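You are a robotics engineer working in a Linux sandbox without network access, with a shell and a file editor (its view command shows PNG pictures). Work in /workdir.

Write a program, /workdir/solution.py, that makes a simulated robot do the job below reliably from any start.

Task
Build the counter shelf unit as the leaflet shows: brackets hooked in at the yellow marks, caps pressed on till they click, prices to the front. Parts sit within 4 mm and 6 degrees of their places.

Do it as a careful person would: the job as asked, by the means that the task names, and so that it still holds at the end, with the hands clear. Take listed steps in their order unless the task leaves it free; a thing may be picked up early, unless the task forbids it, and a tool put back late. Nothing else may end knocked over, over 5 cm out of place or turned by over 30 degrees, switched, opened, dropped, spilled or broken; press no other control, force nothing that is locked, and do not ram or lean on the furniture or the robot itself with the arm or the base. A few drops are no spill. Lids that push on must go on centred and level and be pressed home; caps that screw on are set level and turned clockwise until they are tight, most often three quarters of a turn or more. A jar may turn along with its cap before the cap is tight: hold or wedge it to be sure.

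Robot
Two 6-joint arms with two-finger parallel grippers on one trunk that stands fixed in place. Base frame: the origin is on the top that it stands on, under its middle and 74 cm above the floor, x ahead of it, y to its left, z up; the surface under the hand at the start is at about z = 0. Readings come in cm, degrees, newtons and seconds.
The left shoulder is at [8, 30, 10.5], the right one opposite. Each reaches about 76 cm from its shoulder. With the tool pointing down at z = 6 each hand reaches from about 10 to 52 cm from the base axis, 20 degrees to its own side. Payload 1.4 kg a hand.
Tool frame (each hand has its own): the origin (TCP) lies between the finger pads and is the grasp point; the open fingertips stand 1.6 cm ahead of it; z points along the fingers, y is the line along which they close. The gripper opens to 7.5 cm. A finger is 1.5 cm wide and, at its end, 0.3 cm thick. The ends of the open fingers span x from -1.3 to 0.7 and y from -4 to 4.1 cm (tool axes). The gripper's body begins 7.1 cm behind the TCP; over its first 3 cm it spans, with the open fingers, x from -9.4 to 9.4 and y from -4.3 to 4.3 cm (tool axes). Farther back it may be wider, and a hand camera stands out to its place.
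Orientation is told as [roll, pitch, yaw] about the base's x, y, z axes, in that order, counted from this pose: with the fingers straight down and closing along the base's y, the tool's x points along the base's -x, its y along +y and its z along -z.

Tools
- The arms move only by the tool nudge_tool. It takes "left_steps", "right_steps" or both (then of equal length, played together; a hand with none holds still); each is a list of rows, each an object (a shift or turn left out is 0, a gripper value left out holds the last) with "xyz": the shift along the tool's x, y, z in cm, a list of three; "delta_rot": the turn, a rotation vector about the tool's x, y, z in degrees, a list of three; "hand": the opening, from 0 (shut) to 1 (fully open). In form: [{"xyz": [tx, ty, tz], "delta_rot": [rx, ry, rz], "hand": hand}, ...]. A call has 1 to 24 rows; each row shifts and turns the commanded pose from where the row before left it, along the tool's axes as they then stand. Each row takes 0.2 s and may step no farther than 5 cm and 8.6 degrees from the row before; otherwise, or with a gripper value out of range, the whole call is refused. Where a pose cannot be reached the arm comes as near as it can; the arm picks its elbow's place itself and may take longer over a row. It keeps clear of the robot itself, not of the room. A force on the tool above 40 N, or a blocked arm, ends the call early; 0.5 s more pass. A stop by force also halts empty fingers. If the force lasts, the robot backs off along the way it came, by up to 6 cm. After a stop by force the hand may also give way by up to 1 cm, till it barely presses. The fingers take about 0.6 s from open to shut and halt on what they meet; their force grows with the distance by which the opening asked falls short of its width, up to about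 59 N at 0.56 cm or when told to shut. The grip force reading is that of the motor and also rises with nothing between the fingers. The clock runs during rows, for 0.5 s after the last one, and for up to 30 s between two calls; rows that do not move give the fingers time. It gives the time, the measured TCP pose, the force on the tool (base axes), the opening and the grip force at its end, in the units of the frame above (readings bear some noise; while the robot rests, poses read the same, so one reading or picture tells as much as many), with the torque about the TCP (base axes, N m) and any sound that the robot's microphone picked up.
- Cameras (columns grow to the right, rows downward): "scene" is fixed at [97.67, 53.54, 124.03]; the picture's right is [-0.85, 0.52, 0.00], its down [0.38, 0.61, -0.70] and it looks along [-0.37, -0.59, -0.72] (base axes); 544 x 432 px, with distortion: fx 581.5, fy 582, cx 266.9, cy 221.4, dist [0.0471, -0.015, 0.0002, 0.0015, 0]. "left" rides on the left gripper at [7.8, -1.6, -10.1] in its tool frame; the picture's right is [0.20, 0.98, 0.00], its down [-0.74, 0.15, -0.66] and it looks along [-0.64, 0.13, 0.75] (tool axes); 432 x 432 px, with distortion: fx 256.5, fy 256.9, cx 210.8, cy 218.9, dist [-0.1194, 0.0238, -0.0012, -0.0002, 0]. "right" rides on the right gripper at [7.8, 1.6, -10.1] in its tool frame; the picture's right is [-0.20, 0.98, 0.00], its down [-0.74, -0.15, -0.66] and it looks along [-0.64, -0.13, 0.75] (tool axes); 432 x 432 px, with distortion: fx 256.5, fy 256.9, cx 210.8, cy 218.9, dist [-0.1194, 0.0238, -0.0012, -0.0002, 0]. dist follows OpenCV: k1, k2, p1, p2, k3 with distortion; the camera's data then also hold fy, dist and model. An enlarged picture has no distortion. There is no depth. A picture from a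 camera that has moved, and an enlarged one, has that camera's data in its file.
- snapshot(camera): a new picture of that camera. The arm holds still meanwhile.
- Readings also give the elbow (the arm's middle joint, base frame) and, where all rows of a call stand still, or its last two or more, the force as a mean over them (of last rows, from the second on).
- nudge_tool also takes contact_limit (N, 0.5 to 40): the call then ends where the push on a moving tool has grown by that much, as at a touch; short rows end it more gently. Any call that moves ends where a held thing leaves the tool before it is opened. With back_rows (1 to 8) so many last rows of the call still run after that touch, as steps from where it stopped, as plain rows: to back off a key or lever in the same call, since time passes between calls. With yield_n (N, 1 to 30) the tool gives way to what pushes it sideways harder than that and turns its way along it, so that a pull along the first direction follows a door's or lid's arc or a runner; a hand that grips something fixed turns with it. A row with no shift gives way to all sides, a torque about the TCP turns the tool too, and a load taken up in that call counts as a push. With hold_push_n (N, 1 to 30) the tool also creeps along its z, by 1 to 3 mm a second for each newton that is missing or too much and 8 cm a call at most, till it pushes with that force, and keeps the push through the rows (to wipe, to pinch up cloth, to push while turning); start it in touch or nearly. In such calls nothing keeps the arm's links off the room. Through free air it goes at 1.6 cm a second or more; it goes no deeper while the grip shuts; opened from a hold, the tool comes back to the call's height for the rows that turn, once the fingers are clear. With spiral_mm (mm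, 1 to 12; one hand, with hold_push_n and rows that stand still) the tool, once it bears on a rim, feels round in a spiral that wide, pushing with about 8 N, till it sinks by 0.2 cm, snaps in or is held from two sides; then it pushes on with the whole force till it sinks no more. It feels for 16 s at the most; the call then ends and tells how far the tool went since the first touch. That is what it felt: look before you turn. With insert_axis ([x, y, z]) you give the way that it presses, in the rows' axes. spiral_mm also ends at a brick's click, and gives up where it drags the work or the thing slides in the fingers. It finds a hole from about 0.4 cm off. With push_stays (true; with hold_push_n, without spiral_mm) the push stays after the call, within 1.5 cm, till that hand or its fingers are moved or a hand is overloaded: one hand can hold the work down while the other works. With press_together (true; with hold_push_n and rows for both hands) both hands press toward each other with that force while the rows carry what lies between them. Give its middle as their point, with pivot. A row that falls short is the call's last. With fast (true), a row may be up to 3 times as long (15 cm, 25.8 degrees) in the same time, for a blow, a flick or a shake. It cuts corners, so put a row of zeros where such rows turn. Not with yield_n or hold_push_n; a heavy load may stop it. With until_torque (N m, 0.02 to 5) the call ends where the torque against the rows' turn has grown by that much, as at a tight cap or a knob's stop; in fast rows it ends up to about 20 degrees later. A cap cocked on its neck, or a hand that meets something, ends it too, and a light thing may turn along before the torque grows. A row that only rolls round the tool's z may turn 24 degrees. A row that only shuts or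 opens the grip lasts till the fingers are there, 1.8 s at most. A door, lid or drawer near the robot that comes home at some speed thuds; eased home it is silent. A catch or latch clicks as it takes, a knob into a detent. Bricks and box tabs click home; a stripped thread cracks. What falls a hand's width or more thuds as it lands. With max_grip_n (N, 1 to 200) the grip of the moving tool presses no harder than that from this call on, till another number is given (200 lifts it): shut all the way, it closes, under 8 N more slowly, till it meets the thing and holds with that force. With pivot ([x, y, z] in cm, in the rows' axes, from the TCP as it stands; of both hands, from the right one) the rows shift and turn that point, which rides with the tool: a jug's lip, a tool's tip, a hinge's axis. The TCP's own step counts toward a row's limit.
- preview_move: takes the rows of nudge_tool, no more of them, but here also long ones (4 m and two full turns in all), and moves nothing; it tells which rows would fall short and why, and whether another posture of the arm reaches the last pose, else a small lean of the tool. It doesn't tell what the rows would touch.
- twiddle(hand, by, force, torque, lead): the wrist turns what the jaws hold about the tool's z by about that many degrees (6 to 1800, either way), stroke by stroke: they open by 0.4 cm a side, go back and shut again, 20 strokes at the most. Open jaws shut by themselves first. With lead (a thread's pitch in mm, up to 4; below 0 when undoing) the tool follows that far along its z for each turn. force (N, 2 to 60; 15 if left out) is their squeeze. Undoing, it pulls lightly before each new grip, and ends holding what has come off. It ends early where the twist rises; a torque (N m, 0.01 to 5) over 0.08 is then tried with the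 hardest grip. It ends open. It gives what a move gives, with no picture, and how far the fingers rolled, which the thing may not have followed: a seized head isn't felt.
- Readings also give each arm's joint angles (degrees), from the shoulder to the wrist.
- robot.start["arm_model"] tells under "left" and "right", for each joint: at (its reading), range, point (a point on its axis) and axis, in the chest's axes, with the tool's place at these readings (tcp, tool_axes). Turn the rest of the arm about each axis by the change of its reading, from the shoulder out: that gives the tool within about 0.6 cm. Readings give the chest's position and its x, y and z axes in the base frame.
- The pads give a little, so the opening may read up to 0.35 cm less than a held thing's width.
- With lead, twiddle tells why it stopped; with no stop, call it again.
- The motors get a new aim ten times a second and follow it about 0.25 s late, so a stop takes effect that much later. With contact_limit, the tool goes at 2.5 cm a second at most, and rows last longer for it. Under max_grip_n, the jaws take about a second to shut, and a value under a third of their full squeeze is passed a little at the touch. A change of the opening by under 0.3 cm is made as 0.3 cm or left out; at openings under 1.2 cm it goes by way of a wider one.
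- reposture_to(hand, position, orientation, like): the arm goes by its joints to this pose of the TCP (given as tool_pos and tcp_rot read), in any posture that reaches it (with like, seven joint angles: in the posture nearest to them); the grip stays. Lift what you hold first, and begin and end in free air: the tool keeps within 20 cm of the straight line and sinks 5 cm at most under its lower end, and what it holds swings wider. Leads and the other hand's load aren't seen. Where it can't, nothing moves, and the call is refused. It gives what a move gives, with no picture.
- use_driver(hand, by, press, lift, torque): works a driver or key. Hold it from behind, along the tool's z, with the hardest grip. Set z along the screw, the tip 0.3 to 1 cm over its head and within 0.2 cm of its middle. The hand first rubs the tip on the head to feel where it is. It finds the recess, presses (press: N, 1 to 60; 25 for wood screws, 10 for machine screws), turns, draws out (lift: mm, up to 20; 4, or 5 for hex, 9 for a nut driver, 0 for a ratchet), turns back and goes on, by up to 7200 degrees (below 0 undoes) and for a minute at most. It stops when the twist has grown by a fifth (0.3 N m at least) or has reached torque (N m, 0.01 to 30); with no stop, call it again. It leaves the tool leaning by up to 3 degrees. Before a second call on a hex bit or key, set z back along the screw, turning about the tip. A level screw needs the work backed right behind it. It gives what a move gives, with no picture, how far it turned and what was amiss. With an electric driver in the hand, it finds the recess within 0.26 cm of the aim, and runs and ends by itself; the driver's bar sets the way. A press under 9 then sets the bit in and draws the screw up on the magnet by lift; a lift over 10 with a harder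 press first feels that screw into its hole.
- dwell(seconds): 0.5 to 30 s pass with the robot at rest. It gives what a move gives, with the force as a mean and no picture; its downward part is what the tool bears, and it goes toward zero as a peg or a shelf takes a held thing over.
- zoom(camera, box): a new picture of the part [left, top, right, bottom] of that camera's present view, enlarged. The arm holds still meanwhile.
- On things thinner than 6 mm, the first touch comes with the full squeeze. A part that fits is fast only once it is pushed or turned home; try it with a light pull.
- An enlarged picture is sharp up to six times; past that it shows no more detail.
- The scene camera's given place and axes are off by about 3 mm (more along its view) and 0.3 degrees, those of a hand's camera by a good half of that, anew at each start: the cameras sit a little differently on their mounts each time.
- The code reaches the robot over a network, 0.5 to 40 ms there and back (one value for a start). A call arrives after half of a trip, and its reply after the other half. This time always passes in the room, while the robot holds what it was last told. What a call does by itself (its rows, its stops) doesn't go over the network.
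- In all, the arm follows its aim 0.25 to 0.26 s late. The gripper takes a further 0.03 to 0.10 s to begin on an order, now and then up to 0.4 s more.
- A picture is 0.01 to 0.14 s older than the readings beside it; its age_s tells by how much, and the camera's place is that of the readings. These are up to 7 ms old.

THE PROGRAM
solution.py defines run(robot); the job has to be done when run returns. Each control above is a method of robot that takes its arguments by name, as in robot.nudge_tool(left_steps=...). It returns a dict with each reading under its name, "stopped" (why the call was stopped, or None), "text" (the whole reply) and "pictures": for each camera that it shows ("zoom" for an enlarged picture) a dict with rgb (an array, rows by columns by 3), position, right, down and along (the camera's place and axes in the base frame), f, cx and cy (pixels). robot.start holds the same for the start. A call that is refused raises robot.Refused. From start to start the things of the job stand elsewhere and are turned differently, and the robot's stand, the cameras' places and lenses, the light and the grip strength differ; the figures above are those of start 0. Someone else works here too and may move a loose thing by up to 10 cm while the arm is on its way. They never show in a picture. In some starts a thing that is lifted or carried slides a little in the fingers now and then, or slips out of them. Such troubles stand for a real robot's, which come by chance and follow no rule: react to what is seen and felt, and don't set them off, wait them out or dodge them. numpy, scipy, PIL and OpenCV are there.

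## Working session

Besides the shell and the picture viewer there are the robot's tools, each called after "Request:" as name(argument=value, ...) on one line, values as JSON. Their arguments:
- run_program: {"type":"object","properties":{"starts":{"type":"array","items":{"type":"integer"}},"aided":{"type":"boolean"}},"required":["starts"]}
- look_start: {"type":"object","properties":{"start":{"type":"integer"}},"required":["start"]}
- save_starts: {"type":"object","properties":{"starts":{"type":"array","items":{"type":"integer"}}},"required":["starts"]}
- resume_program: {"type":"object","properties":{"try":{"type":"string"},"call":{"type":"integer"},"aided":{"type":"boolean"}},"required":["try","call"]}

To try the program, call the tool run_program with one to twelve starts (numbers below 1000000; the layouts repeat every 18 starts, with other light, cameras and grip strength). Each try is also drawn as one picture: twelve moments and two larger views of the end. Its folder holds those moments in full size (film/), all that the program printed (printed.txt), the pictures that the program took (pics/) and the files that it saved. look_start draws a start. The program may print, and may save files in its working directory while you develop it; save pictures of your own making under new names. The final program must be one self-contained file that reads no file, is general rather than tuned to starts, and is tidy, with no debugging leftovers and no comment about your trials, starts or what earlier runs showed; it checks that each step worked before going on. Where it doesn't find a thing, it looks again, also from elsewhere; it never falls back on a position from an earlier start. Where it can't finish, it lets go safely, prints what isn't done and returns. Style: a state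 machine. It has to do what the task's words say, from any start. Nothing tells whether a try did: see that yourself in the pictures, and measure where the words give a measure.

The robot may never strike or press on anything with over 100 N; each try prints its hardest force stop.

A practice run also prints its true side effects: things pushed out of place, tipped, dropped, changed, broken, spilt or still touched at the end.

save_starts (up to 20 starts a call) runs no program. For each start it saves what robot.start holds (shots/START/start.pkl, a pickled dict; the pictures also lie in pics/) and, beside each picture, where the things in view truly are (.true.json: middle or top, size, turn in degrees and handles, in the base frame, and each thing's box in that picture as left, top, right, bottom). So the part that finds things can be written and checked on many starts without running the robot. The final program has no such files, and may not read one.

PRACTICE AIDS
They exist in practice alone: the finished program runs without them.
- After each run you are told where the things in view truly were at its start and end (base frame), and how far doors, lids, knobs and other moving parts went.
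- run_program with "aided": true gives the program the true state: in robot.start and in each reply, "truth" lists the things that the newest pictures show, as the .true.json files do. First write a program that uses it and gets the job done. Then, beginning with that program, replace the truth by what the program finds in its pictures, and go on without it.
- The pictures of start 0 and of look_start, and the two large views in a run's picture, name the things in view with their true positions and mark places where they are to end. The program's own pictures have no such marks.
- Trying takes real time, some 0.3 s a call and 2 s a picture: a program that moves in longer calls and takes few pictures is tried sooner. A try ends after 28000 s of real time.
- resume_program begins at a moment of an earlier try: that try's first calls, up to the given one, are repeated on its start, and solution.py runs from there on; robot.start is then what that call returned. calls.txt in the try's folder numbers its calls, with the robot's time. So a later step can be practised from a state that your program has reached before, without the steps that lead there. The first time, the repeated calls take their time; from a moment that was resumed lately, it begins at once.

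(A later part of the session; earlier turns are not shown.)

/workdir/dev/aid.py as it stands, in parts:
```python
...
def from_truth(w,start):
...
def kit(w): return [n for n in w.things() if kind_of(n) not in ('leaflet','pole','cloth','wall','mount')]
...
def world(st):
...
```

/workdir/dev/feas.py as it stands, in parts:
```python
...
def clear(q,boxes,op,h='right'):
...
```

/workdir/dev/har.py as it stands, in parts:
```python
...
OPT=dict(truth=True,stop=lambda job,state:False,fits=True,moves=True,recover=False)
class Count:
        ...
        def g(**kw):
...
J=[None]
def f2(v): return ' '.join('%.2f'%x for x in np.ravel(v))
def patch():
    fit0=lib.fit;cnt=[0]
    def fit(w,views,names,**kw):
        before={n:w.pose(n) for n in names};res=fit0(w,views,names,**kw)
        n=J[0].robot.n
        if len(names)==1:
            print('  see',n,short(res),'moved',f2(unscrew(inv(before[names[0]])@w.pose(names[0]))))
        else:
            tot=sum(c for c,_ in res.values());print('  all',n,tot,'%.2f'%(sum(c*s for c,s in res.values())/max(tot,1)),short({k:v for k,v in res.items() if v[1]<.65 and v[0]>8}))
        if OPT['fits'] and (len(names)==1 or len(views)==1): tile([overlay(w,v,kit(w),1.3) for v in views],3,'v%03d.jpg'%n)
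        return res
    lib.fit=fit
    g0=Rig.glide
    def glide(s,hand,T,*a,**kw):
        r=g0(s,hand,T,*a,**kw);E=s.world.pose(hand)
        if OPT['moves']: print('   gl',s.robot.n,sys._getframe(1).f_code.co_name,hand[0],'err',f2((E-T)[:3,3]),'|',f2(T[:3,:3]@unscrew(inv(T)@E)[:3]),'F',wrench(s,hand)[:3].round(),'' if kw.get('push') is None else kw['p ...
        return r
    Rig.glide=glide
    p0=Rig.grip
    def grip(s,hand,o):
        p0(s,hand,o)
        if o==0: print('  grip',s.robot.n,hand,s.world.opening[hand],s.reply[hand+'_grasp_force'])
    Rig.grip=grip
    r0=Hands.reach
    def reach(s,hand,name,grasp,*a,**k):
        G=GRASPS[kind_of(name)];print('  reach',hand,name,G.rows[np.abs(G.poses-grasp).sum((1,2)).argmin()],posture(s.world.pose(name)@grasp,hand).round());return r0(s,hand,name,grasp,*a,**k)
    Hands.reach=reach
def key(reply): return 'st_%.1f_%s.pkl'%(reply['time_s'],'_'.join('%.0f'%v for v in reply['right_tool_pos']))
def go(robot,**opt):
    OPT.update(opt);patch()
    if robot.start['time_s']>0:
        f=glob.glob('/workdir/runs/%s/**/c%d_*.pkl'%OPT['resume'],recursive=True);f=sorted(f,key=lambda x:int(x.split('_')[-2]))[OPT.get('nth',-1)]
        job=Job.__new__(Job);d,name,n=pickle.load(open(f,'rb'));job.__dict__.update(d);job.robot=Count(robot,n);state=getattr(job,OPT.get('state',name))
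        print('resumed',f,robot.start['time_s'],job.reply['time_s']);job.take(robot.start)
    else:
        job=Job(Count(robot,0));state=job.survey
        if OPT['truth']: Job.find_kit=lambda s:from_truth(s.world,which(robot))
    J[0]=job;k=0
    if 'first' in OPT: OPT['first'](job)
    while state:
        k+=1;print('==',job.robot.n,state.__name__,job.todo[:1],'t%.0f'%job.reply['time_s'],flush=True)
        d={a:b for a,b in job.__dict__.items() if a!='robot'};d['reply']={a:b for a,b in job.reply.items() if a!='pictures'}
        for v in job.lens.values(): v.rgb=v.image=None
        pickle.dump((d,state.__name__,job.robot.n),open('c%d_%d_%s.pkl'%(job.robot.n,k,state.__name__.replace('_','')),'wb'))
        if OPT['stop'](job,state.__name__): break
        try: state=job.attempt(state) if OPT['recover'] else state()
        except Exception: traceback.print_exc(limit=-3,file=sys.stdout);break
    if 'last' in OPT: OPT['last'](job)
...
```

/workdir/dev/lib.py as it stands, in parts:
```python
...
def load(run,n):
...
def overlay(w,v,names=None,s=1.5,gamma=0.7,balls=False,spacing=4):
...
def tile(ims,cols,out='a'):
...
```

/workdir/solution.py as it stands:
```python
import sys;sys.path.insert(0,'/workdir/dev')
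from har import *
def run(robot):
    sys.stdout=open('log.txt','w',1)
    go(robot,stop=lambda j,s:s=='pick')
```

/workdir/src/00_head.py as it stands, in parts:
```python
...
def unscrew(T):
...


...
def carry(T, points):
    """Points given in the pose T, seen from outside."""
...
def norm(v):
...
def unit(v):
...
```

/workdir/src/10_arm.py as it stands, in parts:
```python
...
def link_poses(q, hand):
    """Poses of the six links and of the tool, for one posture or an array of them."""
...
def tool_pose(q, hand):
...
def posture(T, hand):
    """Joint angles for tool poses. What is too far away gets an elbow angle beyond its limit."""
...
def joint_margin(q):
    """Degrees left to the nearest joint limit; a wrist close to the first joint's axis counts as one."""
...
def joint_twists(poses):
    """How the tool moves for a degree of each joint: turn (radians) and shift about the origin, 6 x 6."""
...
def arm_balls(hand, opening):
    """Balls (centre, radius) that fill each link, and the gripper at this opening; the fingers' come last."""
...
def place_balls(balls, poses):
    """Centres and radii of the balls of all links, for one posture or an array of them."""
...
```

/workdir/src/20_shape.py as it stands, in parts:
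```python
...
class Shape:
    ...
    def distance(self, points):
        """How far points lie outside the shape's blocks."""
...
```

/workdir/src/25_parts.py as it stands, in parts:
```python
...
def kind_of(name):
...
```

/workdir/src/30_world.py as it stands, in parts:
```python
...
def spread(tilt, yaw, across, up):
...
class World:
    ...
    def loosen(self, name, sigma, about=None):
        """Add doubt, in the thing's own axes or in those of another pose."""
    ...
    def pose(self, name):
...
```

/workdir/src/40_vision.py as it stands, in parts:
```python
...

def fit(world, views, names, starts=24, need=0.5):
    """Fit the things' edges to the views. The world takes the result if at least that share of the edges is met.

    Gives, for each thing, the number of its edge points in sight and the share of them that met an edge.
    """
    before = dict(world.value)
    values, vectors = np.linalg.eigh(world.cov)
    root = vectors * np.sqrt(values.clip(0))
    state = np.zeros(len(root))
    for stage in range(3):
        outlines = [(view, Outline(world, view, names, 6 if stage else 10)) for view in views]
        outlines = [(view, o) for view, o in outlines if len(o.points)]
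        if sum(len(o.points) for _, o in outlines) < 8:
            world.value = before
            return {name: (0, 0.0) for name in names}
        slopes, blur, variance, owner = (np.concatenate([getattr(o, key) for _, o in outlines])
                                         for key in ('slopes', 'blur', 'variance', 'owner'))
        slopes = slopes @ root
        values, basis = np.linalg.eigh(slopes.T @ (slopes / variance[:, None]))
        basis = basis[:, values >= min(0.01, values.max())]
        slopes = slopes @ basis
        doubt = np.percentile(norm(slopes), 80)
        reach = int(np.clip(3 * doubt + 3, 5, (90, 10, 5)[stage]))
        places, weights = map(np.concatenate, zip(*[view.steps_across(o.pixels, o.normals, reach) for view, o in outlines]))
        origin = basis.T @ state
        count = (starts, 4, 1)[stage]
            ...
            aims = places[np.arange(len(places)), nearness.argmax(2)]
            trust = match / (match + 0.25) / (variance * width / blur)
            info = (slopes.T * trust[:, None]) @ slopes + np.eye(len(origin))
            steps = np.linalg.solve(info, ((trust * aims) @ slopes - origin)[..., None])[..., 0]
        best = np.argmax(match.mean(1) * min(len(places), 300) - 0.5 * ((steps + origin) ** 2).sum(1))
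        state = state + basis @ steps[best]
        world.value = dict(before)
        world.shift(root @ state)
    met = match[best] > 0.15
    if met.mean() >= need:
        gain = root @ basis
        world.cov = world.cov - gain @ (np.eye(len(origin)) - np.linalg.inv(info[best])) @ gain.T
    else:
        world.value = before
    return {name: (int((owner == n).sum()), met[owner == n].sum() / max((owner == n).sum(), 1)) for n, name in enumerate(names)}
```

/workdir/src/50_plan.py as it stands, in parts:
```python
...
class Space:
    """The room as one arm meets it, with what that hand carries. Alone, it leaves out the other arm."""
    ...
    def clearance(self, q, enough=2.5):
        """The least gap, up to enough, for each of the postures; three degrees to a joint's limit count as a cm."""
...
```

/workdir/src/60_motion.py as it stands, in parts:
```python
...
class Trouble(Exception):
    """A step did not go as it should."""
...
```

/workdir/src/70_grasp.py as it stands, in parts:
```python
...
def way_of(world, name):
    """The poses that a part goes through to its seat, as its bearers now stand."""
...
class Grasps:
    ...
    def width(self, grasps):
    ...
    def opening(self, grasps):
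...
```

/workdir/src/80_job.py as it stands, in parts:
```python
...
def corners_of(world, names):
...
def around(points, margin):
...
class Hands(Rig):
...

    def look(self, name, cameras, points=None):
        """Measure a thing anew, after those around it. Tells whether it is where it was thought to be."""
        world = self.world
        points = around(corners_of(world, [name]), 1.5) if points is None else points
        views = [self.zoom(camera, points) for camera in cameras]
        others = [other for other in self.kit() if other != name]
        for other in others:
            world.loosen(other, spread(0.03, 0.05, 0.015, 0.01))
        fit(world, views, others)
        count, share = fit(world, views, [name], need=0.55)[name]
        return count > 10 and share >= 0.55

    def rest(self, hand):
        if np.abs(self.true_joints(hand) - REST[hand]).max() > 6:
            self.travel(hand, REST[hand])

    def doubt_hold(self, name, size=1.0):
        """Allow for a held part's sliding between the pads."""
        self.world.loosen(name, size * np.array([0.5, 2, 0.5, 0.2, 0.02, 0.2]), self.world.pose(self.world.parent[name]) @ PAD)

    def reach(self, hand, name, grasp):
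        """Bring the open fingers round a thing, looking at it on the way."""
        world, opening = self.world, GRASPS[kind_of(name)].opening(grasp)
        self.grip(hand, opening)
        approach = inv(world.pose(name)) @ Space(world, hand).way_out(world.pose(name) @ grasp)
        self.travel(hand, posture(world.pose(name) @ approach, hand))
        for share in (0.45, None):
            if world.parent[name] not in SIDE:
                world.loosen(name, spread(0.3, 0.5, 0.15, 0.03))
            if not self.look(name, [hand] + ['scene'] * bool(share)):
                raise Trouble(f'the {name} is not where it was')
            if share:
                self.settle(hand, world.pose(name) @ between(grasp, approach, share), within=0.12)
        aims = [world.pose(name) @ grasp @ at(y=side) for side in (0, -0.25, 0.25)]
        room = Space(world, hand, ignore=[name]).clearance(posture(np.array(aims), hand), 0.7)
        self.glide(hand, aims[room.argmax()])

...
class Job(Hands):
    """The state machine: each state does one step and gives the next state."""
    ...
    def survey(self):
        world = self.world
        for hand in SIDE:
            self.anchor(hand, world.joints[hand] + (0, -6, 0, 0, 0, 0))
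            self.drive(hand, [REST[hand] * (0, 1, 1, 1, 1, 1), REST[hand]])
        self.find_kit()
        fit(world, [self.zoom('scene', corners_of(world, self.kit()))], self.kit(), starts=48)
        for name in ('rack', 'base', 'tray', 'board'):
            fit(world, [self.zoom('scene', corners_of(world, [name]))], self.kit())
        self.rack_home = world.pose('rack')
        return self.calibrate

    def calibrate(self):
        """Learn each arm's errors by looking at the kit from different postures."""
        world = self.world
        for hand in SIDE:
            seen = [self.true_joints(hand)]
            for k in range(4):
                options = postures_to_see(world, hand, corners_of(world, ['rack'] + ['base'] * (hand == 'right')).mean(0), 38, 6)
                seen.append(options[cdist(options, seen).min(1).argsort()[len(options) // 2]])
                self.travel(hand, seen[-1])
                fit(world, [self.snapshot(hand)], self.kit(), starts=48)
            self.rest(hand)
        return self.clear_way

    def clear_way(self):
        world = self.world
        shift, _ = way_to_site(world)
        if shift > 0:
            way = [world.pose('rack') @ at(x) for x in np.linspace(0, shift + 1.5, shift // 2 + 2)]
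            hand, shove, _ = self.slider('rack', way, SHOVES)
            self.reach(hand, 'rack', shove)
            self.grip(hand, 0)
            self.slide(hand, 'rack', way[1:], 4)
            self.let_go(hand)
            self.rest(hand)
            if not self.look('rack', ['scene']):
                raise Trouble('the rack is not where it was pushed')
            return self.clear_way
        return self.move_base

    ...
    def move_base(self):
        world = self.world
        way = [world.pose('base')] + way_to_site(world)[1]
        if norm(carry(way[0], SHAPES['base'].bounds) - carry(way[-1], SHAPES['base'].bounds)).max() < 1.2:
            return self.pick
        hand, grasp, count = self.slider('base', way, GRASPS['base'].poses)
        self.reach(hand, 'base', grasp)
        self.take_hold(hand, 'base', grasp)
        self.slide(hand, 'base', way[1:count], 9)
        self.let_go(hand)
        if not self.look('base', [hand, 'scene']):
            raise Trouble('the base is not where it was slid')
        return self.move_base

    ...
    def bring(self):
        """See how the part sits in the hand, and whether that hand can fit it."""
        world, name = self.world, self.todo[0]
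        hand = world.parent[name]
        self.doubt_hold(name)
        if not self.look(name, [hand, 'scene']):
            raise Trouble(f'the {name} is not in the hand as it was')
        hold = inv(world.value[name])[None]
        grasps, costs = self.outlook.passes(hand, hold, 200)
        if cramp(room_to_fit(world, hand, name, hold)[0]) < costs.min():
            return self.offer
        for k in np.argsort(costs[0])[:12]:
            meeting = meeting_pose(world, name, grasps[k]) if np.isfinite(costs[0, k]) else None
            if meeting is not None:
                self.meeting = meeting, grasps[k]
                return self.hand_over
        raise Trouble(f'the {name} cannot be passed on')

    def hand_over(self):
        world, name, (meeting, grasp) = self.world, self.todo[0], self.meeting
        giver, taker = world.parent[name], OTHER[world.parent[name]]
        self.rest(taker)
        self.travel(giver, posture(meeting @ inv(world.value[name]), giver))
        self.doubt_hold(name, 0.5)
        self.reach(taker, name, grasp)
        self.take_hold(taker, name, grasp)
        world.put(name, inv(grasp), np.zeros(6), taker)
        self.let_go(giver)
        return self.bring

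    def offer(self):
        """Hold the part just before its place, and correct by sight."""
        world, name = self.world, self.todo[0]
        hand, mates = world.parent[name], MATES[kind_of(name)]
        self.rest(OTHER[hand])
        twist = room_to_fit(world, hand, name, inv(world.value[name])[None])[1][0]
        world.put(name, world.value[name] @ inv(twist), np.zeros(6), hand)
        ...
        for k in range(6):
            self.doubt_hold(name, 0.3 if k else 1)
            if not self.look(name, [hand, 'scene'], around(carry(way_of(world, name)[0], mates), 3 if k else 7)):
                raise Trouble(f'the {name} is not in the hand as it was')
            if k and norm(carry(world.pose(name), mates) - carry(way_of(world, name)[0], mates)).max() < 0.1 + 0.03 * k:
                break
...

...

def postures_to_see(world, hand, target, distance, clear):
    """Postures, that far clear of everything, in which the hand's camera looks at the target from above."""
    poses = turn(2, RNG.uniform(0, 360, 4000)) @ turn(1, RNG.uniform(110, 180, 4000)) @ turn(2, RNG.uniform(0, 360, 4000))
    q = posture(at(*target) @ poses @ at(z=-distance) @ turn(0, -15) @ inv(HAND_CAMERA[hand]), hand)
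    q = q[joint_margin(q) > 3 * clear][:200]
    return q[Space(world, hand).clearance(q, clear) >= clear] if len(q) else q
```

```bash
cd /workdir && ls runs/016_start12; cat $(find runs/016_start12 -name log.txt) | cut -c1-200
```

```text
c0_1_survey.pkl
c9_2_calibrate.pkl
calls.txt
film
film.png
log.txt
pics
printed.txt
solution.py
v005.jpg
v006.jpg
v007.jpg
v008.jpg
v009.jpg
== 0 survey ['upright 1'] t0
  all 5 1510 0.95 
  all 6 1506 0.96 
  all 7 1436 0.98 
  all 8 1486 0.97 
  all 9 1444 0.98 
== 9 calibrate ['upright 1'] t8
Traceback (most recent call last):
  File "/workdir/dev/har.py", line 64, in go
    try: state=job.attempt(state) if OPT['recover'] else state()
                                                         ~~~~~^^
  File "/workdir/src/80_job.py", line 122, in calibrate
    seen.append(options[cdist(options, seen).min(1).argsort()[len(options) // 2]])
                        ~~~~~~~~~~~~~~~~~~~~~~~~~~~~~~~~~~~~~^^^^^^^^^^^^^^^^^^^
IndexError: index 0 is out of bounds for axis 0 with size 0
```

```bash
cd /workdir && sed -i 's/.mean(0), 38, 6)/.mean(0), 38, 4.5)/' src/80_job.py && cat > dev/mock.py <<'E'
# development only: the plan run through without physics or pictures
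import sys,lib,traceback
from aid import *
lib.fit=lambda w,v,names,**k:{n:(99,1.) for n in names}
class Mock(Job):
    rows=0
    def anchor(s,h,q): s.world.joints[h]=s.order[h]=q
    def play(s,h,P): s.rows+=len(P)+2.5;s.world.joints[h]=s.order[h]=np.clip(P[-1]-s.sag[h]-COMPLIANCE*np.degrees(s.push[h]@joint_twists(link_poses(s.aim,h))),LOW,HIGH)
    def drive(s,h,path,*a,**k): s.aim=path[-1];return Job.drive(s,h,path,*a,**k)
    def grip(s,h,o): s.world.opening[h]=o
    def take_hold(s,h,name,g): s.world.opening[h]=GRASPS[kind_of(name)].width(g)
    def zoom(s,*a,**k): s.pics+=1
    snapshot=zoom
    def find_kit(s): from_truth(s.world,s.st)
if __name__=='__main__':
  for st in map(int,sys.argv[1:]):
    job=Mock(type('R',(),{'start':pickle.load(open(f'/workdir/shots/{st}/start.pkl','rb')),'Refused':KeyError}));job.st=st;job.pics=0;state=job.survey;t=time.process_time();log=''
    while state:
        log+={'pick':' '+''.join(x[0] for x in ''.join(job.todo[:1]).split()),'hand_over':'+','move_base':'M','clear_way':'C'}.get(state.__name__,'')
        try: state=state()
        except Trouble as e: log+=f' {state.__name__}: {e}';pickle.dump(job.world,open('/workdir/tmp/mock%d.pkl'%st,'wb'));break
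    print(st,log,'| %.0f s, %d pics, cpu %.0f'%(job.rows*.2,job.pics,time.process_time()-t),flush=True)
E
cd dev; (timeout 550 python mock.py 12 1 3 > o0 2>&1 &) ; timeout 550 python mock.py 9 6 13 > o1 2>&1; sleep 15; tail -n 8 o0 o1
```

```text
==> o0 <==
Traceback (most recent call last):
  File "/workdir/dev/mock.py", line 20, in <module>
    try: state=state()
               ~~~~~^^
  File "/workdir/src/80_job.py", line 122, in calibrate
    seen.append(options[cdist(options, seen).min(1).argsort()[len(options) // 2]])
                        ~~~~~~~~~~~~~~~~~~~~~~~~~~~~~~~~~~~~~^^^^^^^^^^^^^^^^^^^
IndexError: index 0 is out of bounds for axis 0 with size 0

==> o1 <==
Traceback (most recent call last):
  File "/workdir/dev/mock.py", line 20, in <module>
    try: state=state()
               ~~~~~^^
  File "/workdir/src/80_job.py", line 122, in calibrate
    seen.append(options[cdist(options, seen).min(1).argsort()[len(options) // 2]])
                        ~~~~~~~~~~~~~~~~~~~~~~~~~~~~~~~~~~~~~^^^^^^^^^^^^^^^^^^^
IndexError: index 0 is out of bounds for axis 0 with size 0
```

```bash
cd /workdir && python - <<'E'
s=open('src/80_job.py').read()
a=s.index('def postures_to_see')
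s=s[:a].rstrip()+'\n'
s=s.replace(".mean(0), 38, 4.5)",".mean(0), 42, 4.5)")
open('src/80_job.py','w').write(s)
open('src/50_plan.py','a').write('''

def postures_to_see(world, hand, target, distance, clear):
    """Postures, that far clear of everything, in which the hand's camera has the target in view within about that distance."""
    q = RNG.uniform(LOW + 3 * clear, HIGH - 3 * clear, (30000, 6))
    q[:, 0] = posture(at(*target), hand)[0] + RNG.uniform(-45, 45, len(q))
    seen = inv(tool_pose(q, hand) @ HAND_CAMERA[hand])[:, :3] @ np.r_[target, 1]
    q = q[np.argsort(np.abs(norm(seen) - distance) + 100 * (unit(seen)[:, 2] < 0.88))[:300]]
    return q[Space(world, hand).clearance(q, clear) >= clear]
''')
E
cd dev; (timeout 550 python mock.py 12 1 3 > o0 2>&1 &) ; timeout 550 python mock.py 9 6 13 > o1 2>&1; sleep 15; tail -n 8 o0 o1
```

```text
==> o0 <==
Traceback (most recent call last):
  File "/workdir/dev/mock.py", line 20, in <module>
    try: state=state()
               ~~~~~^^
  File "/workdir/src/80_job.py", line 122, in calibrate
    seen.append(options[cdist(options, seen).min(1).argsort()[len(options) // 2]])
                        ~~~~~~~~~~~~~~~~~~~~~~~~~~~~~~~~~~~~~^^^^^^^^^^^^^^^^^^^
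IndexError: index 0 is out of bounds for axis 0 with size 0

==> o1 <==
9 CCMM u1 u2 p1 p2 p3 c1 c2 b1+ b2+ s1+ r1 b3 b4+ s2+ r2 | 676 s, 212 pics, cpu 62
6 CCMMM u1 u2 p1 p2 p3 c1 c2 b1+ b2+ s1+ r1 b3 b4+ s2+ r2 | 686 s, 217 pics, cpu 44
13 CCMM u1 u2 p1 p2 p3 c1 c2 b1+ b2+ s1+ r1 b3 b4+ s2+ r2 | 653 s, 212 pics, cpu 45
```

```bash
cd /workdir && python - <<'E'
s=open('src/50_plan.py').read()
s=s.replace("    return q[Space(world, hand).clearance(q, clear) >= clear]","    gaps = Space(world, hand).clearance(q, 4)\n    return q[gaps > gaps.max() - 0.7]")
s=s.replace("target, distance, clear):","target, distance):").replace("Postures, that far clear of everything, in which","Free postures in which").replace("LOW + 3 * clear, HIGH - 3 * clear","LOW + 12, HIGH - 12").replace("within about that","at about that")
open('src/50_plan.py','w').write(s)
E
sed -i 's/.mean(0), 42, 4.5)/.mean(0), 42)/' src/80_job.py; cd dev; (timeout 550 python mock.py 12 > o0 2>&1 &) ; timeout 550 python mock.py 1 > o1 2>&1; sleep 5; tail -n 8 o0 o1
```

```text
==> o0 <==
12 CCMMM u1 u2 p1 p2 p3 c1 c2 b1+ b2+ s1 r1 b3 b4+ s2+ r2 | 673 s, 212 pics, cpu 58

==> o1 <==
1 CCMMM u1 u2 p1 p2 p3 c1 c2 b1+ b2+ s1+ r1 b3 b4+ s2+ r2 | 692 s, 217 pics, cpu 88
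```

Request:
run_program(starts=[12], aided=true)

```text
start 12: the program ran to its end; ended at 68 s after 37 calls; force stops 0; side effects: none; picture: runs/017_start12/film.png
truly, at the start (base frame, cm): shelf unit base middle [22.8, -36.5, 2.6], turned 90.0 degrees; slotted upright middle [33.5, -1.8, 13.9], turned 90.0 degrees; slotted upright middle [23.5, -1.8, 13.9], turned 90.0 degrees; back panel middle [31.5, -18.9, 3.9], turned 180.0 degrees; back panel middle [31.5, -15.6, 3.9], turned 180.0 degrees; back panel middle [31.5, -12.3, 3.9], turned 180.0 degrees; shelf bracket middle [40.9, -48.2, 3.5], turned 90.0 degrees; shelf bracket middle [40.9, -44.0, 3.5], turned 90.0 degrees; small shelf middle [31.5, -71.7, 2.3], turned 180.0 degrees; price rail middle [31.5, -9.0, 1.7], turned -180.0 degrees; shelf bracket middle [40.9, -39.8, 3.5], turned 90.0 degrees; shelf bracket middle [40.9, -35.6, 3.5], turned 90.0 degrees; small shelf middle [31.5, -59.3, 2.3], turned -180.0 degrees; price rail middle [31.5, -5.8, 1.7], turned -180.0 degrees; post cap middle [42.9, -30.0, 1.3], turned 90.0 degrees; post cap middle [38.9, -25.5, 1.3], turned 90.0 degrees
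truly, at the end (base frame, cm): shelf unit base middle [22.8, -36.5, 2.6], turned 90.0 degrees; slotted upright middle [33.5, -1.8, 13.9], turned 90.0 degrees; slotted upright middle [23.5, -1.8, 13.9], turned 90.0 degrees; back panel middle [31.5, -18.9, 3.9], turned 180.0 degrees; back panel middle [31.5, -15.6, 3.9], turned 180.0 degrees; back panel middle [31.5, -12.3, 3.9], turned 180.0 degrees; shelf bracket middle [40.9, -48.2, 3.5], turned 90.0 degrees; shelf bracket middle [40.9, -44.0, 3.5], turned 90.0 degrees; small shelf middle [31.5, -71.7, 2.3], turned 180.0 degrees; price rail middle [31.5, -9.0, 1.7], turned -180.0 degrees; shelf bracket middle [40.9, -39.8, 3.5], turned 90.0 degrees; shelf bracket middle [40.9, -35.6, 3.5], turned 90.0 degrees; small shelf middle [31.5, -59.3, 2.3], turned -180.0 degrees; price rail middle [31.5, -5.8, 1.7], turned -180.0 degrees; post cap middle [42.9, -30.0, 1.3], turned 90.0 degrees; post cap middle [38.9, -25.5, 1.3], turned 90.0 degrees
```

```bash
cd /workdir && cat runs/017_start12/log.txt | cut -c1-160
```

```text
== 0 survey ['upright 1'] t0
  all 5 1510 0.95 
  all 6 1505 0.96 
  all 7 1436 0.98 
  all 8 1486 0.97 
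  all 9 1446 0.98 
== 9 calibrate ['upright 1'] t8
  all 11 1070 0.94 
  all 13 762 0.95 
  all 15 769 0.95 
  all 17 975 0.93 bracket4:12/0.17
  all 20 183 0.61 rack:77/0.64 upright2:19/0.16 panel1:12/0.17
  all 22 448 0.82 shelf1:22/0.05 shelf2:15/0.00
  all 24 373 0.89 
  all 26 622 0.94 
== 27 clear_way ['upright 1'] t51
  reach left rack [-9.    8.17  3.3   0.    0.   30.  ] [-88.  30.  95.  53. -50. -89.]
  all 31 1345 0.77 upright1:268/0.65
  see 31 rack:354/0.65 moved 0.02 0.01 -0.01 0.03 0.01 0.01
   gl 32 settle l err -0.06 -0.09 0.06 | -0.19 -0.59 -0.43 F [-0. -0.  0.] 
   gl 33 settle l err -0.06 0.09 -0.05 | 0.13 -0.07 -0.10 F [-0.  1.  0.] 
   gl 34 settle l err -0.00 -0.17 0.13 | -0.33 -0.11 -0.18 F [-0. -0. -0.] 
   gl 35 settle l err -0.05 0.11 -0.03 | 0.32 -0.04 -0.19 F [ 1.  1. -1.] 
   gl 36 settle l err -0.05 -0.05 0.09 | -0.15 0.10 -0.02 F [ 0.  0. -0.] 
  all 37 375 0.51 base:25/0.28 tray:14/0.57 upright2:93/0.57 panel1:32/0.28 panel2:24/0.12 panel3:34/0.12 rail1:13/0.62 bracket1:11/0.00 cap2:14/0.00
  see 37 rack:151/0.23 moved 0.00 -0.00 -0.00 0.00 0.00 0.00
Traceback (most recent call last):
  File "/workdir/src/80_job.py", line 134, in clear_way
    self.reach(hand, 'rack', shove)
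    ~~~~~~~~~~^^^^^^^^^^^^^^^^^^^^^
  File "/workdir/dev/har.py", line 44, in reach
    G=GRASPS[kind_of(name)];print('  reach',hand,name,G.rows[np.abs(G.poses-grasp).sum((1,2)).argmin()],posture(s.world.pose(name)@grasp,hand).round());return r
                                                                                                                                                               ~
  File "/workdir/src/80_job.py", line 57, in reach
    raise Trouble(f'the {name} is not where it was')
lib.Trouble: the rack is not where it was
```

```bash
cd /workdir && cat > v <<'E'
#!/usr/bin/env python
import sys,glob
sys.path.insert(0,'/workdir/dev')
from PIL import Image
import numpy as np
d=glob.glob('/workdir/runs/%s*'%sys.argv[1])[0];ims=[]
for a in sys.argv[2:]:
    f=sorted(glob.glob(f'{d}/v{int(a):03d}*.jpg'))[0] if a.isdigit() else sorted(glob.glob(f'{d}/{a}*'))[0]
    ims.append(Image.open(f).convert('RGB'))
x=y=h=0;pos=[]
for i in ims:
    if x and x+i.width>1750: x=0;y+=h;h=0
    pos.append((x,y));x+=i.width;h=max(h,i.height)
W=Image.new('RGB',(max(p[0]+i.width for p,i in zip(pos,ims)),y+h))
for p,i in zip(pos,ims): W.paste(i,p)
s=min(1,(1.1e6/W.width/W.height)**.5);W.resize((int(W.width*s),int(W.height*s)),Image.LANCZOS).save('/workdir/tmp/a.png')
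E
chmod +x v; ./v 017 20 26 37 31
```

```text
(no output)
```

View /workdir/tmp/a.png

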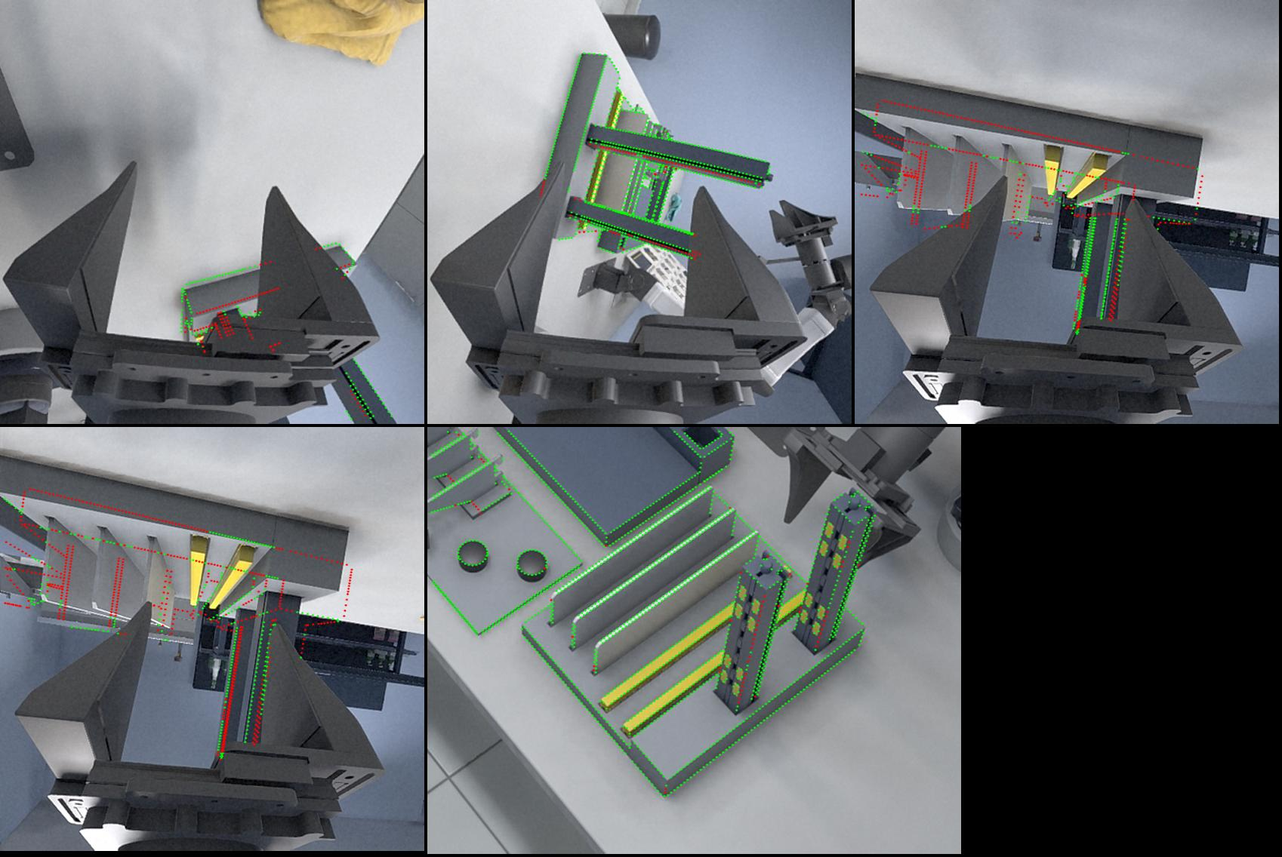

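```bash
cd /workdir && cat > dev/ed.py <<'E'
import glob
def sub(mod,*pairs):
    f=glob.glob(f'/workdir/src/{mod}*')[0] if mod[0].isdigit() else '/workdir/'+mod
    s=open(f).read()
    for a,b in zip(pairs[::2],pairs[1::2]):
        if isinstance(a,tuple):
            i=s.index(a[0]);j=s.index(a[1],i+1) if a[1] else len(s);s=s[:i]+b+s[j:]
        else:
            assert s.count(a)==1,(s.count(a),a);s=s.replace(a,b)
    open(f,'w').write(s)
E
cd dev; python - <<'E'
from ed import sub
sub('40',('def fit(world','    before = dict'),'''def fit(world, views, names, starts=32):
    """Fit the things' edges to the views, and give the share of their points that met an edge."""
''',
'''        if sum(len(o.points) for _, o in outlines) < 8:
            world.value = before
            return {name: (0, 0.0) for name in names}
        slopes, blur, variance, owner = (np.concatenate([getattr(o, key) for _, o in outlines])
                                         for key in ('slopes', 'blur', 'variance', 'owner'))
''','''        if sum(len(o.points) for _, o in outlines) < 8:
            return 0.0
        slopes, blur, variance = (np.concatenate([getattr(o, key) for _, o in outlines]) for key in ('slopes', 'blur', 'variance'))
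''',
('    met = match[best]',None),'''    gain = root @ basis
    world.cov = world.cov - gain @ (np.eye(len(origin)) - np.linalg.inv(info[best])) @ gain.T
    return (match[best] > 0.15).sum() / (len(places) + 4)


def recognise(world, views, names, doubt=lambda size: None, sizes=(0,), need=0.7):
    """Fit with growing doubt till the edges are met. The world takes the best fit, if that meets the needed share."""
    before, best = (world.value, world.cov), None
    for size in sizes:
        world.value, world.cov = dict(before[0]), before[1].copy()
        doubt(size)
        share = fit(world, views, names)
        if share >= need:
            best, need = (world.value, world.cov), share + 0.05
        if share > 0.87:
            break
    world.value, world.cov = best or before
    return best is not None
''')
sub('50','100 * (unit(seen)[:, 2] < 0.88)','100 * (unit(seen) @ (0, -0.35, 0.94) < 0.95)')
sub('80',('    def look(self','    def rest('),'''    def align(self, view, names):
        """Fit a view to things whose places are known. For a hand's camera, that tells where the arm truly is."""
        hand = view.camera.split()[0]
        if hand not in SIDE:
            return recognise(self.world, [view], names)

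        def doubt(size):
            self.world.loosen(hand + ' error', size * JOINT_ERROR_SPREAD)
            self.world.loosen(hand + ' play', 2 * size * PLAY)
        return recognise(self.world, [view], names, doubt, (0, 0.3, 1), 0.78)

    def look(self, name, cameras, points=None, size=1.0):
        """Measure a thing anew, after those around it. It may have slid, on its seat or between the pads."""
        world = self.world
        points = around(corners_of(world, [name]), 1.5) if points is None else points
        views = [self.zoom(camera, points) for camera in cameras]
        others = [other for other in self.kit() if other != name]
        for other in others:
            world.loosen(other, spread(0.03, 0.05, 0.015, 0.01))
        for view in views[::-1]:
            self.align(view, others)

        def doubt(factor):
            if world.parent[name] in SIDE:
                world.loosen(name, factor * size * np.array([0.5, 2, 0.5, 0.2, 0.02, 0.2]), world.pose(world.parent[name]) @ PAD)
            else:
                world.loosen(name, factor * size * spread(0.3, 0.5, 0.15, 0.03))
        if not recognise(world, views, [name], doubt, (1, 4), 0.6):
            raise Trouble(f'the {name} is not where it was thought to be')

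''',
('    def doubt_hold','    def reach'),'',
('            if world.parent[name] not in SIDE:','            if share:'),"            self.look(name, [hand] + ['scene'] * bool(share), size=0.7)\n",
'''        fit(world, [self.zoom('scene', corners_of(world, self.kit()))], self.kit(), starts=48)
        for name in ('rack', 'base', 'tray', 'board'):
            fit(world, [self.zoom('scene', corners_of(world, [name]))], self.kit())
''','''        for names in (self.kit(), ['rack'], ['base'], ['tray'], ['board']):
            self.align(self.zoom('scene', corners_of(world, names)), self.kit())
''',
"fit(world, [self.snapshot(hand)], self.kit(), starts=48)","self.align(self.snapshot(hand), self.kit())",
'''            if not self.look('rack', ['scene']):
                raise Trouble('the rack is not where it was pushed')
''',"            self.look('rack', ['scene'])\n",
'''        if not self.look('base', [hand, 'scene']):
            raise Trouble('the base is not where it was slid')
''',"        self.look('base', [hand, 'scene'])\n",
'''        self.doubt_hold(name)
        if not self.look(name, [hand, 'scene']):
            raise Trouble(f'the {name} is not in the hand as it was')
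''',"        self.look(name, [hand, 'scene'])\n",
"        self.doubt_hold(name, 0.5)\n","",
("            self.doubt_hold(name, 0.3","            if k and norm"),"            self.look(name, [hand, 'scene'], around(carry(way_of(world, name)[0], mates), 3 if k else 7), 0.3 if k else 1)\n")
sub('dev/har.py',('    fit0=lib.fit','    g0=Rig.glide'),'''    fit0,rec0=lib.fit,lib.recognise;S=[]
    def fit(*a,**k): S.append(fit0(*a,**k));return S[-1]
    def recognise(w,views,names,*a,**kw):
        S.clear();who=names[0] if len(names)==1 else views[0].camera;before=w.pose(who);ok=rec0(w,views,names,*a,**kw);n=J[0].robot.n
        if OPT.get('quiet'): return ok
        if len(names)==1 or len(S)>1 or S[0]<.85 or OPT.get('all'): print('  see',n,who,f2(S),'moved '+f2(unscrew(inv(before)@w.pose(who))) if ok else 'FAILED')
        if OPT['fits'] and (len(names)==1 or n<45): tile([overlay(w,v,kit(w),1.3) for v in views],3,'v%03d.jpg'%n)
        return ok
    lib.fit,lib.recognise=fit,recognise
''',"traceback.print_exc(limit=-3,file=sys.stdout);break","print('FAILED',[(f.name,f.lineno) for f in traceback.extract_tb(sys.exc_info()[2])][1:],repr(sys.exc_info()[1]));break")
sub('dev/mock.py',"{n:(99,1.) for n in names}","1.")
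E
cd ..; sed -i "s/go(robot,/go(robot,all=True,/" solution.py
```

```text
(no output)
```

Request:
run_program(starts=[12], aided=true)

```text
start 12: the program ran to its end; ended at 118 s after 64 calls; force stops 0; side effects: none; picture: runs/018_start12/film.png
truly, at the start (base frame, cm): shelf unit base middle [22.8, -36.5, 2.6], turned 90.0 degrees; slotted upright middle [33.5, -1.8, 13.9], turned 90.0 degrees; slotted upright middle [23.5, -1.8, 13.9], turned 90.0 degrees; back panel middle [31.5, -18.9, 3.9], turned 180.0 degrees; back panel middle [31.5, -15.6, 3.9], turned 180.0 degrees; back panel middle [31.5, -12.3, 3.9], turned 180.0 degrees; shelf bracket middle [40.9, -48.2, 3.5], turned 90.0 degrees; shelf bracket middle [40.9, -44.0, 3.5], turned 90.0 degrees; small shelf middle [31.5, -71.7, 2.3], turned 180.0 degrees; price rail middle [31.5, -9.0, 1.7], turned -180.0 degrees; shelf bracket middle [40.9, -39.8, 3.5], turned 90.0 degrees; shelf bracket middle [40.9, -35.6, 3.5], turned 90.0 degrees; small shelf middle [31.5, -59.3, 2.3], turned -180.0 degrees; price rail middle [31.5, -5.8, 1.7], turned -180.0 degrees; post cap middle [42.9, -30.0, 1.3], turned 90.0 degrees; post cap middle [38.9, -25.5, 1.3], turned 90.0 degrees
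truly, at the end (base frame, cm): shelf unit base middle [22.8, -36.5, 2.6], turned 90.0 degrees; slotted upright middle [45.6, -0.8, 13.9], turned 94.0 degrees; slotted upright middle [35.6, -1.5, 13.9], turned 94.0 degrees; back panel middle [44.8, -18.0, 3.9], turned -176.0 degrees; back panel middle [44.5, -14.7, 3.9], turned -176.0 degrees; back panel middle [44.3, -11.5, 3.9], turned -176.0 degrees; shelf bracket middle [40.9, -48.2, 3.5], turned 90.0 degrees; shelf bracket middle [40.9, -44.0, 3.5], turned 90.0 degrees; small shelf middle [31.5, -71.7, 2.3], turned 180.0 degrees; price rail middle [44.1, -8.2, 1.7], turned -176.0 degrees; shelf bracket middle [40.9, -39.8, 3.5], turned 90.0 degrees; shelf bracket middle [40.9, -35.6, 3.5], turned 90.0 degrees; small shelf middle [31.5, -59.3, 2.3], turned -180.0 degrees; price rail middle [43.9, -5.0, 1.7], turned -176.0 degrees; post cap middle [42.9, -30.0, 1.3], turned 90.0 degrees; post cap middle [38.9, -25.5, 1.3], turned 90.0 degrees
```

```bash
cd /workdir && cat runs/018_start12/log.txt | grep -v scene | cut -c1-160
```

```text
== 0 survey ['upright 1'] t0
== 9 calibrate ['upright 1'] t8
  see 11 right camera 0.00 0.00 0.00 FAILED
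  see 13 right camera 0.00 0.00 0.00 FAILED
  see 15 right camera 0.00 0.00 0.00 FAILED
  see 17 right camera 0.94 moved 1.40 -2.50 -1.32 0.13 0.75 -0.47
  see 20 left camera 0.90 moved 2.93 1.02 -1.45 0.89 0.92 -0.15
  see 22 left camera 0.95 moved -0.48 0.78 1.46 -0.45 -0.47 -1.01
  see 25 left camera 0.95 moved -0.30 0.69 -0.02 -0.37 -0.80 -0.10
  see 28 left camera 0.94 moved 0.08 0.18 -0.26 0.22 -0.12 -0.17
== 29 clear_way ['upright 1'] t60
  reach left rack [-9.    8.17  3.3   0.    0.   30.  ] [-89.  31.  94.  54. -50. -90.]
  see 33 left camera 0.92 moved -0.95 -0.32 0.24 0.32 -0.37 -0.06
  see 33 rack 0.98 moved -0.20 -0.13 0.06 -0.01 -0.01 -0.03
   gl 34 settle l err -0.02 -0.25 0.13 | -0.38 -0.33 -0.01 F [-0. -0. -0.] 
   gl 35 settle l err -0.04 -0.09 -0.02 | -0.06 -0.07 -0.01 F [-0. -1. -0.] 
  see 36 left camera 0.89 moved 0.09 -0.20 -0.04 -0.00 -0.08 -0.16
  see 36 rack 0.97 moved -0.10 -0.10 0.25 -0.07 0.02 -0.01
   gl 37 reach l err -0.08 0.21 -0.07 | 0.47 0.08 -0.32 F [-0.  0. -0.] 
  grip 38 left 0.0 40.3
   gl 39 slide l err 0.43 0.17 -0.07 | -0.14 -0.35 0.60 F [-2.  0. -1.] [4.  0.1 0.1]
   gl 40 slide l err 0.17 -0.06 -0.03 | -0.44 -0.15 0.07 F [-3.  0. -1.] [ 3.3 -0.5 -0. ]
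   gl 41 slide l err 0.23 0.11 -0.06 | -0.36 -0.03 0.23 F [-2. -1. -1.] [ 3.1  0.1 -0. ]
   gl 42 slide l err -0.07 0.06 -0.03 | -0.44 0.03 0.06 F [-2. -0. -1.] [ 2.7 -0.2 -0. ]
   gl 43 slide l err -0.16 0.10 -0.03 | -0.59 0.39 -0.18 F [-2. -1. -2.] [ 2.8 -0.  -0. ]
   gl 44 slide l err 0.07 0.15 -0.02 | -0.46 0.06 -0.14 F [-4. -2. -0.] [ 3.1 -0.  -0. ]
   gl 45 let_go l err -0.18 0.05 -0.27 | 0.03 0.11 -0.32 F [-1. -1. -1.] 
   gl 47 let_go l err 0.17 -0.05 -0.14 | -0.28 0.23 -0.08 F [-0. -1.  1.] 
  see 50 rack 0.98 moved -0.02 0.10 0.09 0.05 0.01 0.01
== 50 clear_way ['upright 1'] t99
== 50 move_base ['upright 1'] t99
  reach left base [ -6.24  12.     3.7    0.   270.    30.  ] [-79.  50.  53.  47.   5.   9.]
  see 55 left camera 0.94 moved 0.35 0.12 0.49 0.05 -0.06 -0.04
  see 55 base 0.95 moved -0.06 -0.24 0.08 0.05 0.05 0.01
   gl 56 settle l err 0.03 0.97 1.84 | 0.15 -0.17 0.17 F [-0.  1.  0.] 
   gl 57 settle l err -0.07 0.93 1.70 | 0.24 0.18 -0.02 F [-0.  0.  1.] 
   gl 58 settle l err -0.07 0.94 1.69 | 0.24 0.18 -0.02 F [-0.  1.  0.] 
   gl 59 settle l err -0.08 0.93 1.69 | 0.24 0.18 -0.02 F [0. 0. 0.] 
   gl 60 settle l err -0.08 0.93 1.68 | 0.24 0.18 -0.02 F [-1.  0. -0.] 
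   gl 61 settle l err -0.09 0.93 1.68 | 0.24 0.18 -0.02 F [-0.  1.  1.] 
  see 62 left camera 0.95 moved 0.00 0.18 0.08 0.17 0.05 -0.06
  see 62 base 0.92 moved -0.08 0.20 -0.08 -0.05 0.00 -0.01
   gl 63 reach l err -0.38 2.15 3.65 | 0.68 0.06 0.35 F [-0.  2. -0.] 
  grip 64 left 0.0 40.8
FAILED [('move_base', 173), ('take_hold', 78)] Trouble('the left hand did not get the base')
```

```bash
cd /workdir && cat > solution.py <<'E'
import sys;sys.path.insert(0,'/workdir/dev')
from har import *
def run(robot):
    print({k:str(v)[:700] for k,v in robot.start.items() if k not in ('truth','pictures','arm_model') and not k.startswith(('left','right','chest'))})
    r=robot.preview_move(left_steps=[{'xyz':[0,0,2]}]);print(r['text'][:500])
    for d in (0,-1,-1,-1):
        r=robot.nudge_tool(left_steps=[{'xyz':[0,0,d]}]);print(r['left_tool_pos'],r['text'][:200])
E
```

```text
(no output)
```

Request:
resume_program(try="018_start12", call=63, aided=true)

```text
start 12: the program ran to its end; ended at 120 s after 5 calls; force stops 0; side effects: none; picture: runs/019_start12/film.png
truly, at the start (base frame, cm): shelf unit base middle [22.8, -36.5, 2.6], turned 90.0 degrees; slotted upright middle [33.5, -1.8, 13.9], turned 90.0 degrees; slotted upright middle [23.5, -1.8, 13.9], turned 90.0 degrees; back panel middle [31.5, -18.9, 3.9], turned 180.0 degrees; back panel middle [31.5, -15.6, 3.9], turned 180.0 degrees; back panel middle [31.5, -12.3, 3.9], turned 180.0 degrees; shelf bracket middle [40.9, -48.2, 3.5], turned 90.0 degrees; shelf bracket middle [40.9, -44.0, 3.5], turned 90.0 degrees; small shelf middle [31.5, -71.7, 2.3], turned 180.0 degrees; price rail middle [31.5, -9.0, 1.7], turned -180.0 degrees; shelf bracket middle [40.9, -39.8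, 3.5], turned 90.0 degrees; shelf bracket middle [40.9, -35.6, 3.5], turned 90.0 degrees; small shelf middle [31.5, -59.3, 2.3], turned -180.0 degrees; price rail middle [31.5, -5.8, 1.7], turned -180.0 degrees; post cap middle [42.9, -30.0, 1.3], turned 90.0 degrees; post cap middle [38.9, -25.5, 1.3], turned 90.0 degrees
truly, at the end (base frame, cm): shelf unit base middle [22.8, -36.5, 2.6], turned 90.0 degrees; slotted upright middle [45.6, -0.8, 13.9], turned 94.0 degrees; slotted upright middle [35.6, -1.5, 13.9], turned 94.0 degrees; back panel middle [44.8, -18.0, 3.9], turned -176.0 degrees; back panel middle [44.5, -14.7, 3.9], turned -176.0 degrees; back panel middle [44.3, -11.5, 3.9], turned -176.0 degrees; shelf bracket middle [40.9, -48.2, 3.5], turned 90.0 degrees; shelf bracket middle [40.9, -44.0, 3.5], turned 90.0 degrees; small shelf middle [31.5, -71.7, 2.3], turned 180.0 degrees; price rail middle [44.1, -8.2, 1.7], turned -176.0 degrees; shelf bracket middle [40.9, -39.8, 3.5], turned 90.0 degrees; shelf bracket middle [40.9, -35.6, 3.5], turned 90.0 degrees; small shelf middle [31.5, -59.3, 2.3], turned -180.0 degrees; price rail middle [43.9, -5.0, 1.7], turned -176.0 degrees; post cap middle [42.9, -30.0, 1.3], turned 90.0 degrees; post cap middle [38.9, -25.5, 1.3], turned 90.0 degrees
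{'stopped': 'None', 'text': 'time_s: 116.6\nleft_tool_pos: [15.37, -24.28, 10.02]\nleft_tcp_rot: [3.4, -34.1, -90.7]\nleft_contact_force: [0.1, 0.7, 0.3]\nleft_ft_torque: [0.03, 0.01, 0.0]\nleft_opening: 6.7\nleft_grasp_force: 0.0\nleft_joint angles: [80.1, 43.2, 0.0, 54.5, 48.1, 87.4, -8.8]\nleft_elbow: [9.41, 10.19, 29.69]\nleft hand out of reach, approached as far as the arm can: row 2 (row 2: the arm would meet the other arm; short by 0.9 cm and 0.0 degrees)\nright_tool_pos: [35.23, -37.49, 36.46]\nright_tcp_rot: [-0.8, -59.2, -11.9]\nright_contact_force: [-0.5, 0.0, -0.2]\nright_ft_torque: [0.0, 0.0, 0.01]\nright_opening: 7.5\nright_grasp_force: 0.1\nright_joint angles: [-15.3, -19.4, 0.0, 80.4, 59.8, 87.9, -1.7]\nright_elbow: [-0.', 'time_s': '116.6'}
left hand would fall short: row 1 (row 1: the arm would meet the other arm; short by 1.9 cm and 0.0 degrees; no clear posture reaches the last pose from here; it does with the tool turned by [0.0, 12.0, -8.0] degrees about the base axes)
[15.36, -24.28, 10.02] time_s: 117.4
left_tool_pos: [15.36, -24.28, 10.02]
left_tcp_rot: [3.4, -34.1, -90.7]
left_contact_force: [0.5, 1.4, -1.0]
left_mean force: [-0.51, 1.88, -0.19]
left_ft_torque: [0.01, -0.03, 0.03]
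lef
[15.31, -23.97, 10.01] time_s: 118.1
left_tool_pos: [15.31, -23.97, 10.01]
left_tcp_rot: [3.2, -33.4, -90.6]
left_contact_force: [0.2, -0.3, 0.7]
left_ft_torque: [-0.03, 0.0, -0.02]
left_opening: 6.7
left_grasp_force: 0.1
l
[15.22, -23.61, 10.74] time_s: 118.9
left_tool_pos: [15.22, -23.61, 10.74]
left_tcp_rot: [3.2, -33.5, -90.6]
left_contact_force: [1.1, -2.2, -0.6]
left_ft_torque: [-0.01, -0.03, -0.04]
left_opening: 6.7
left_grasp_force: 0.
[15.11, -23.06, 11.65] time_s: 119.6
left_tool_pos: [15.11, -23.06, 11.65]
left_tcp_rot: [3.3, -33.7, -90.7]
left_contact_force: [0.5, -2.1, 0.4]
left_ft_torque: [0.03, -0.03, -0.03]
left_opening: 6.7
left_grasp_force: 0.0
```

```bash
cd /workdir && cat > solution.py <<'E'
import sys;sys.path.insert(0,'/workdir/dev')
from har import *
import re
def gap(w,q):
    B={h:arm_balls(h,w.opening[h]) for h in SIDE};a,ra=place_balls(B['left'],link_poses(q,'left'));b,rb=place_balls(B['right'],link_poses(w.joints['right'],'right'))
    D=cdist(a,b)-ra[:,None]-rb;i,j=np.unravel_index(D.argmin(),D.shape);L=lambda h,i:[(k,*x[:3].round().astype(int).tolist()) for k,X in B[h].items() for x in X][i]
    return D.min(),L('left',i),L('right',j)
def run(robot):
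    sys.stdout=open('log.txt','w',1)
    rig=Rig(robot);w=rig.world;rng=np.random.default_rng(0);out=[]
    for h in SIDE:
        rig.anchor(h,w.joints[h]+(0,-6,0,0,0,0));rig.play(h,[np.array([0,-20,70,60,0,0.])]);rig.grip(h,1.5)
    rig.play('right',[np.array([40,-15,80,40,10,30.])]);rig.play('left',[np.array([-15,-20,80,45,-10,0.])])
    P=tool_pose(w.joints['right'],'right');T0=tool_pose(rig.order['left'],'left')
    Q=rng.uniform(LOW+10,HIGH-10,(600000,6));Q[:,0]=rng.uniform(-70,-10,len(Q));T=tool_pose(Q,'left');T=T[norm(T[:,:3,3]-carry(P,(0,0,-3)))<7]
    n=0
    for A in T:
        S=A@at(z=-10);q=posture(S,'left')
        if joint_margin(q)<8 or gap(w,q)[0]<5 or gap(w,posture(A,'left'))[0]>0 or norm(unscrew(inv(T0)@S)[:3])>100: continue
        s=unscrew(inv(T0)@S).tolist()
        t=robot.preview_move(left_steps=[{'delta_rot':s[:3],'xyz':s[3:]}]+[{'xyz':[0,0,.5]}]*20)['text'];m=re.search(r'\(row (\d+): ([^;]*); short by ([\d.]+)',t)
        if n<2: print(t[:400])
        if m and int(m[1])>1:
            d=(int(m[1])-1)*.5;q=posture(S@at(z=d-.25),'left');g=gap(w,q);print('%.1f'%g[0],g[1:],m[2][-9:]);out.append((q,dict(w.joints),dict(w.opening)))
        elif not m: print('free',t[:60],gap(w,posture(A,'left')))
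        n+=1
        if n>70: break
    pickle.dump(out,open('g.pkl','wb'))
E
```

```text
(no output)
```

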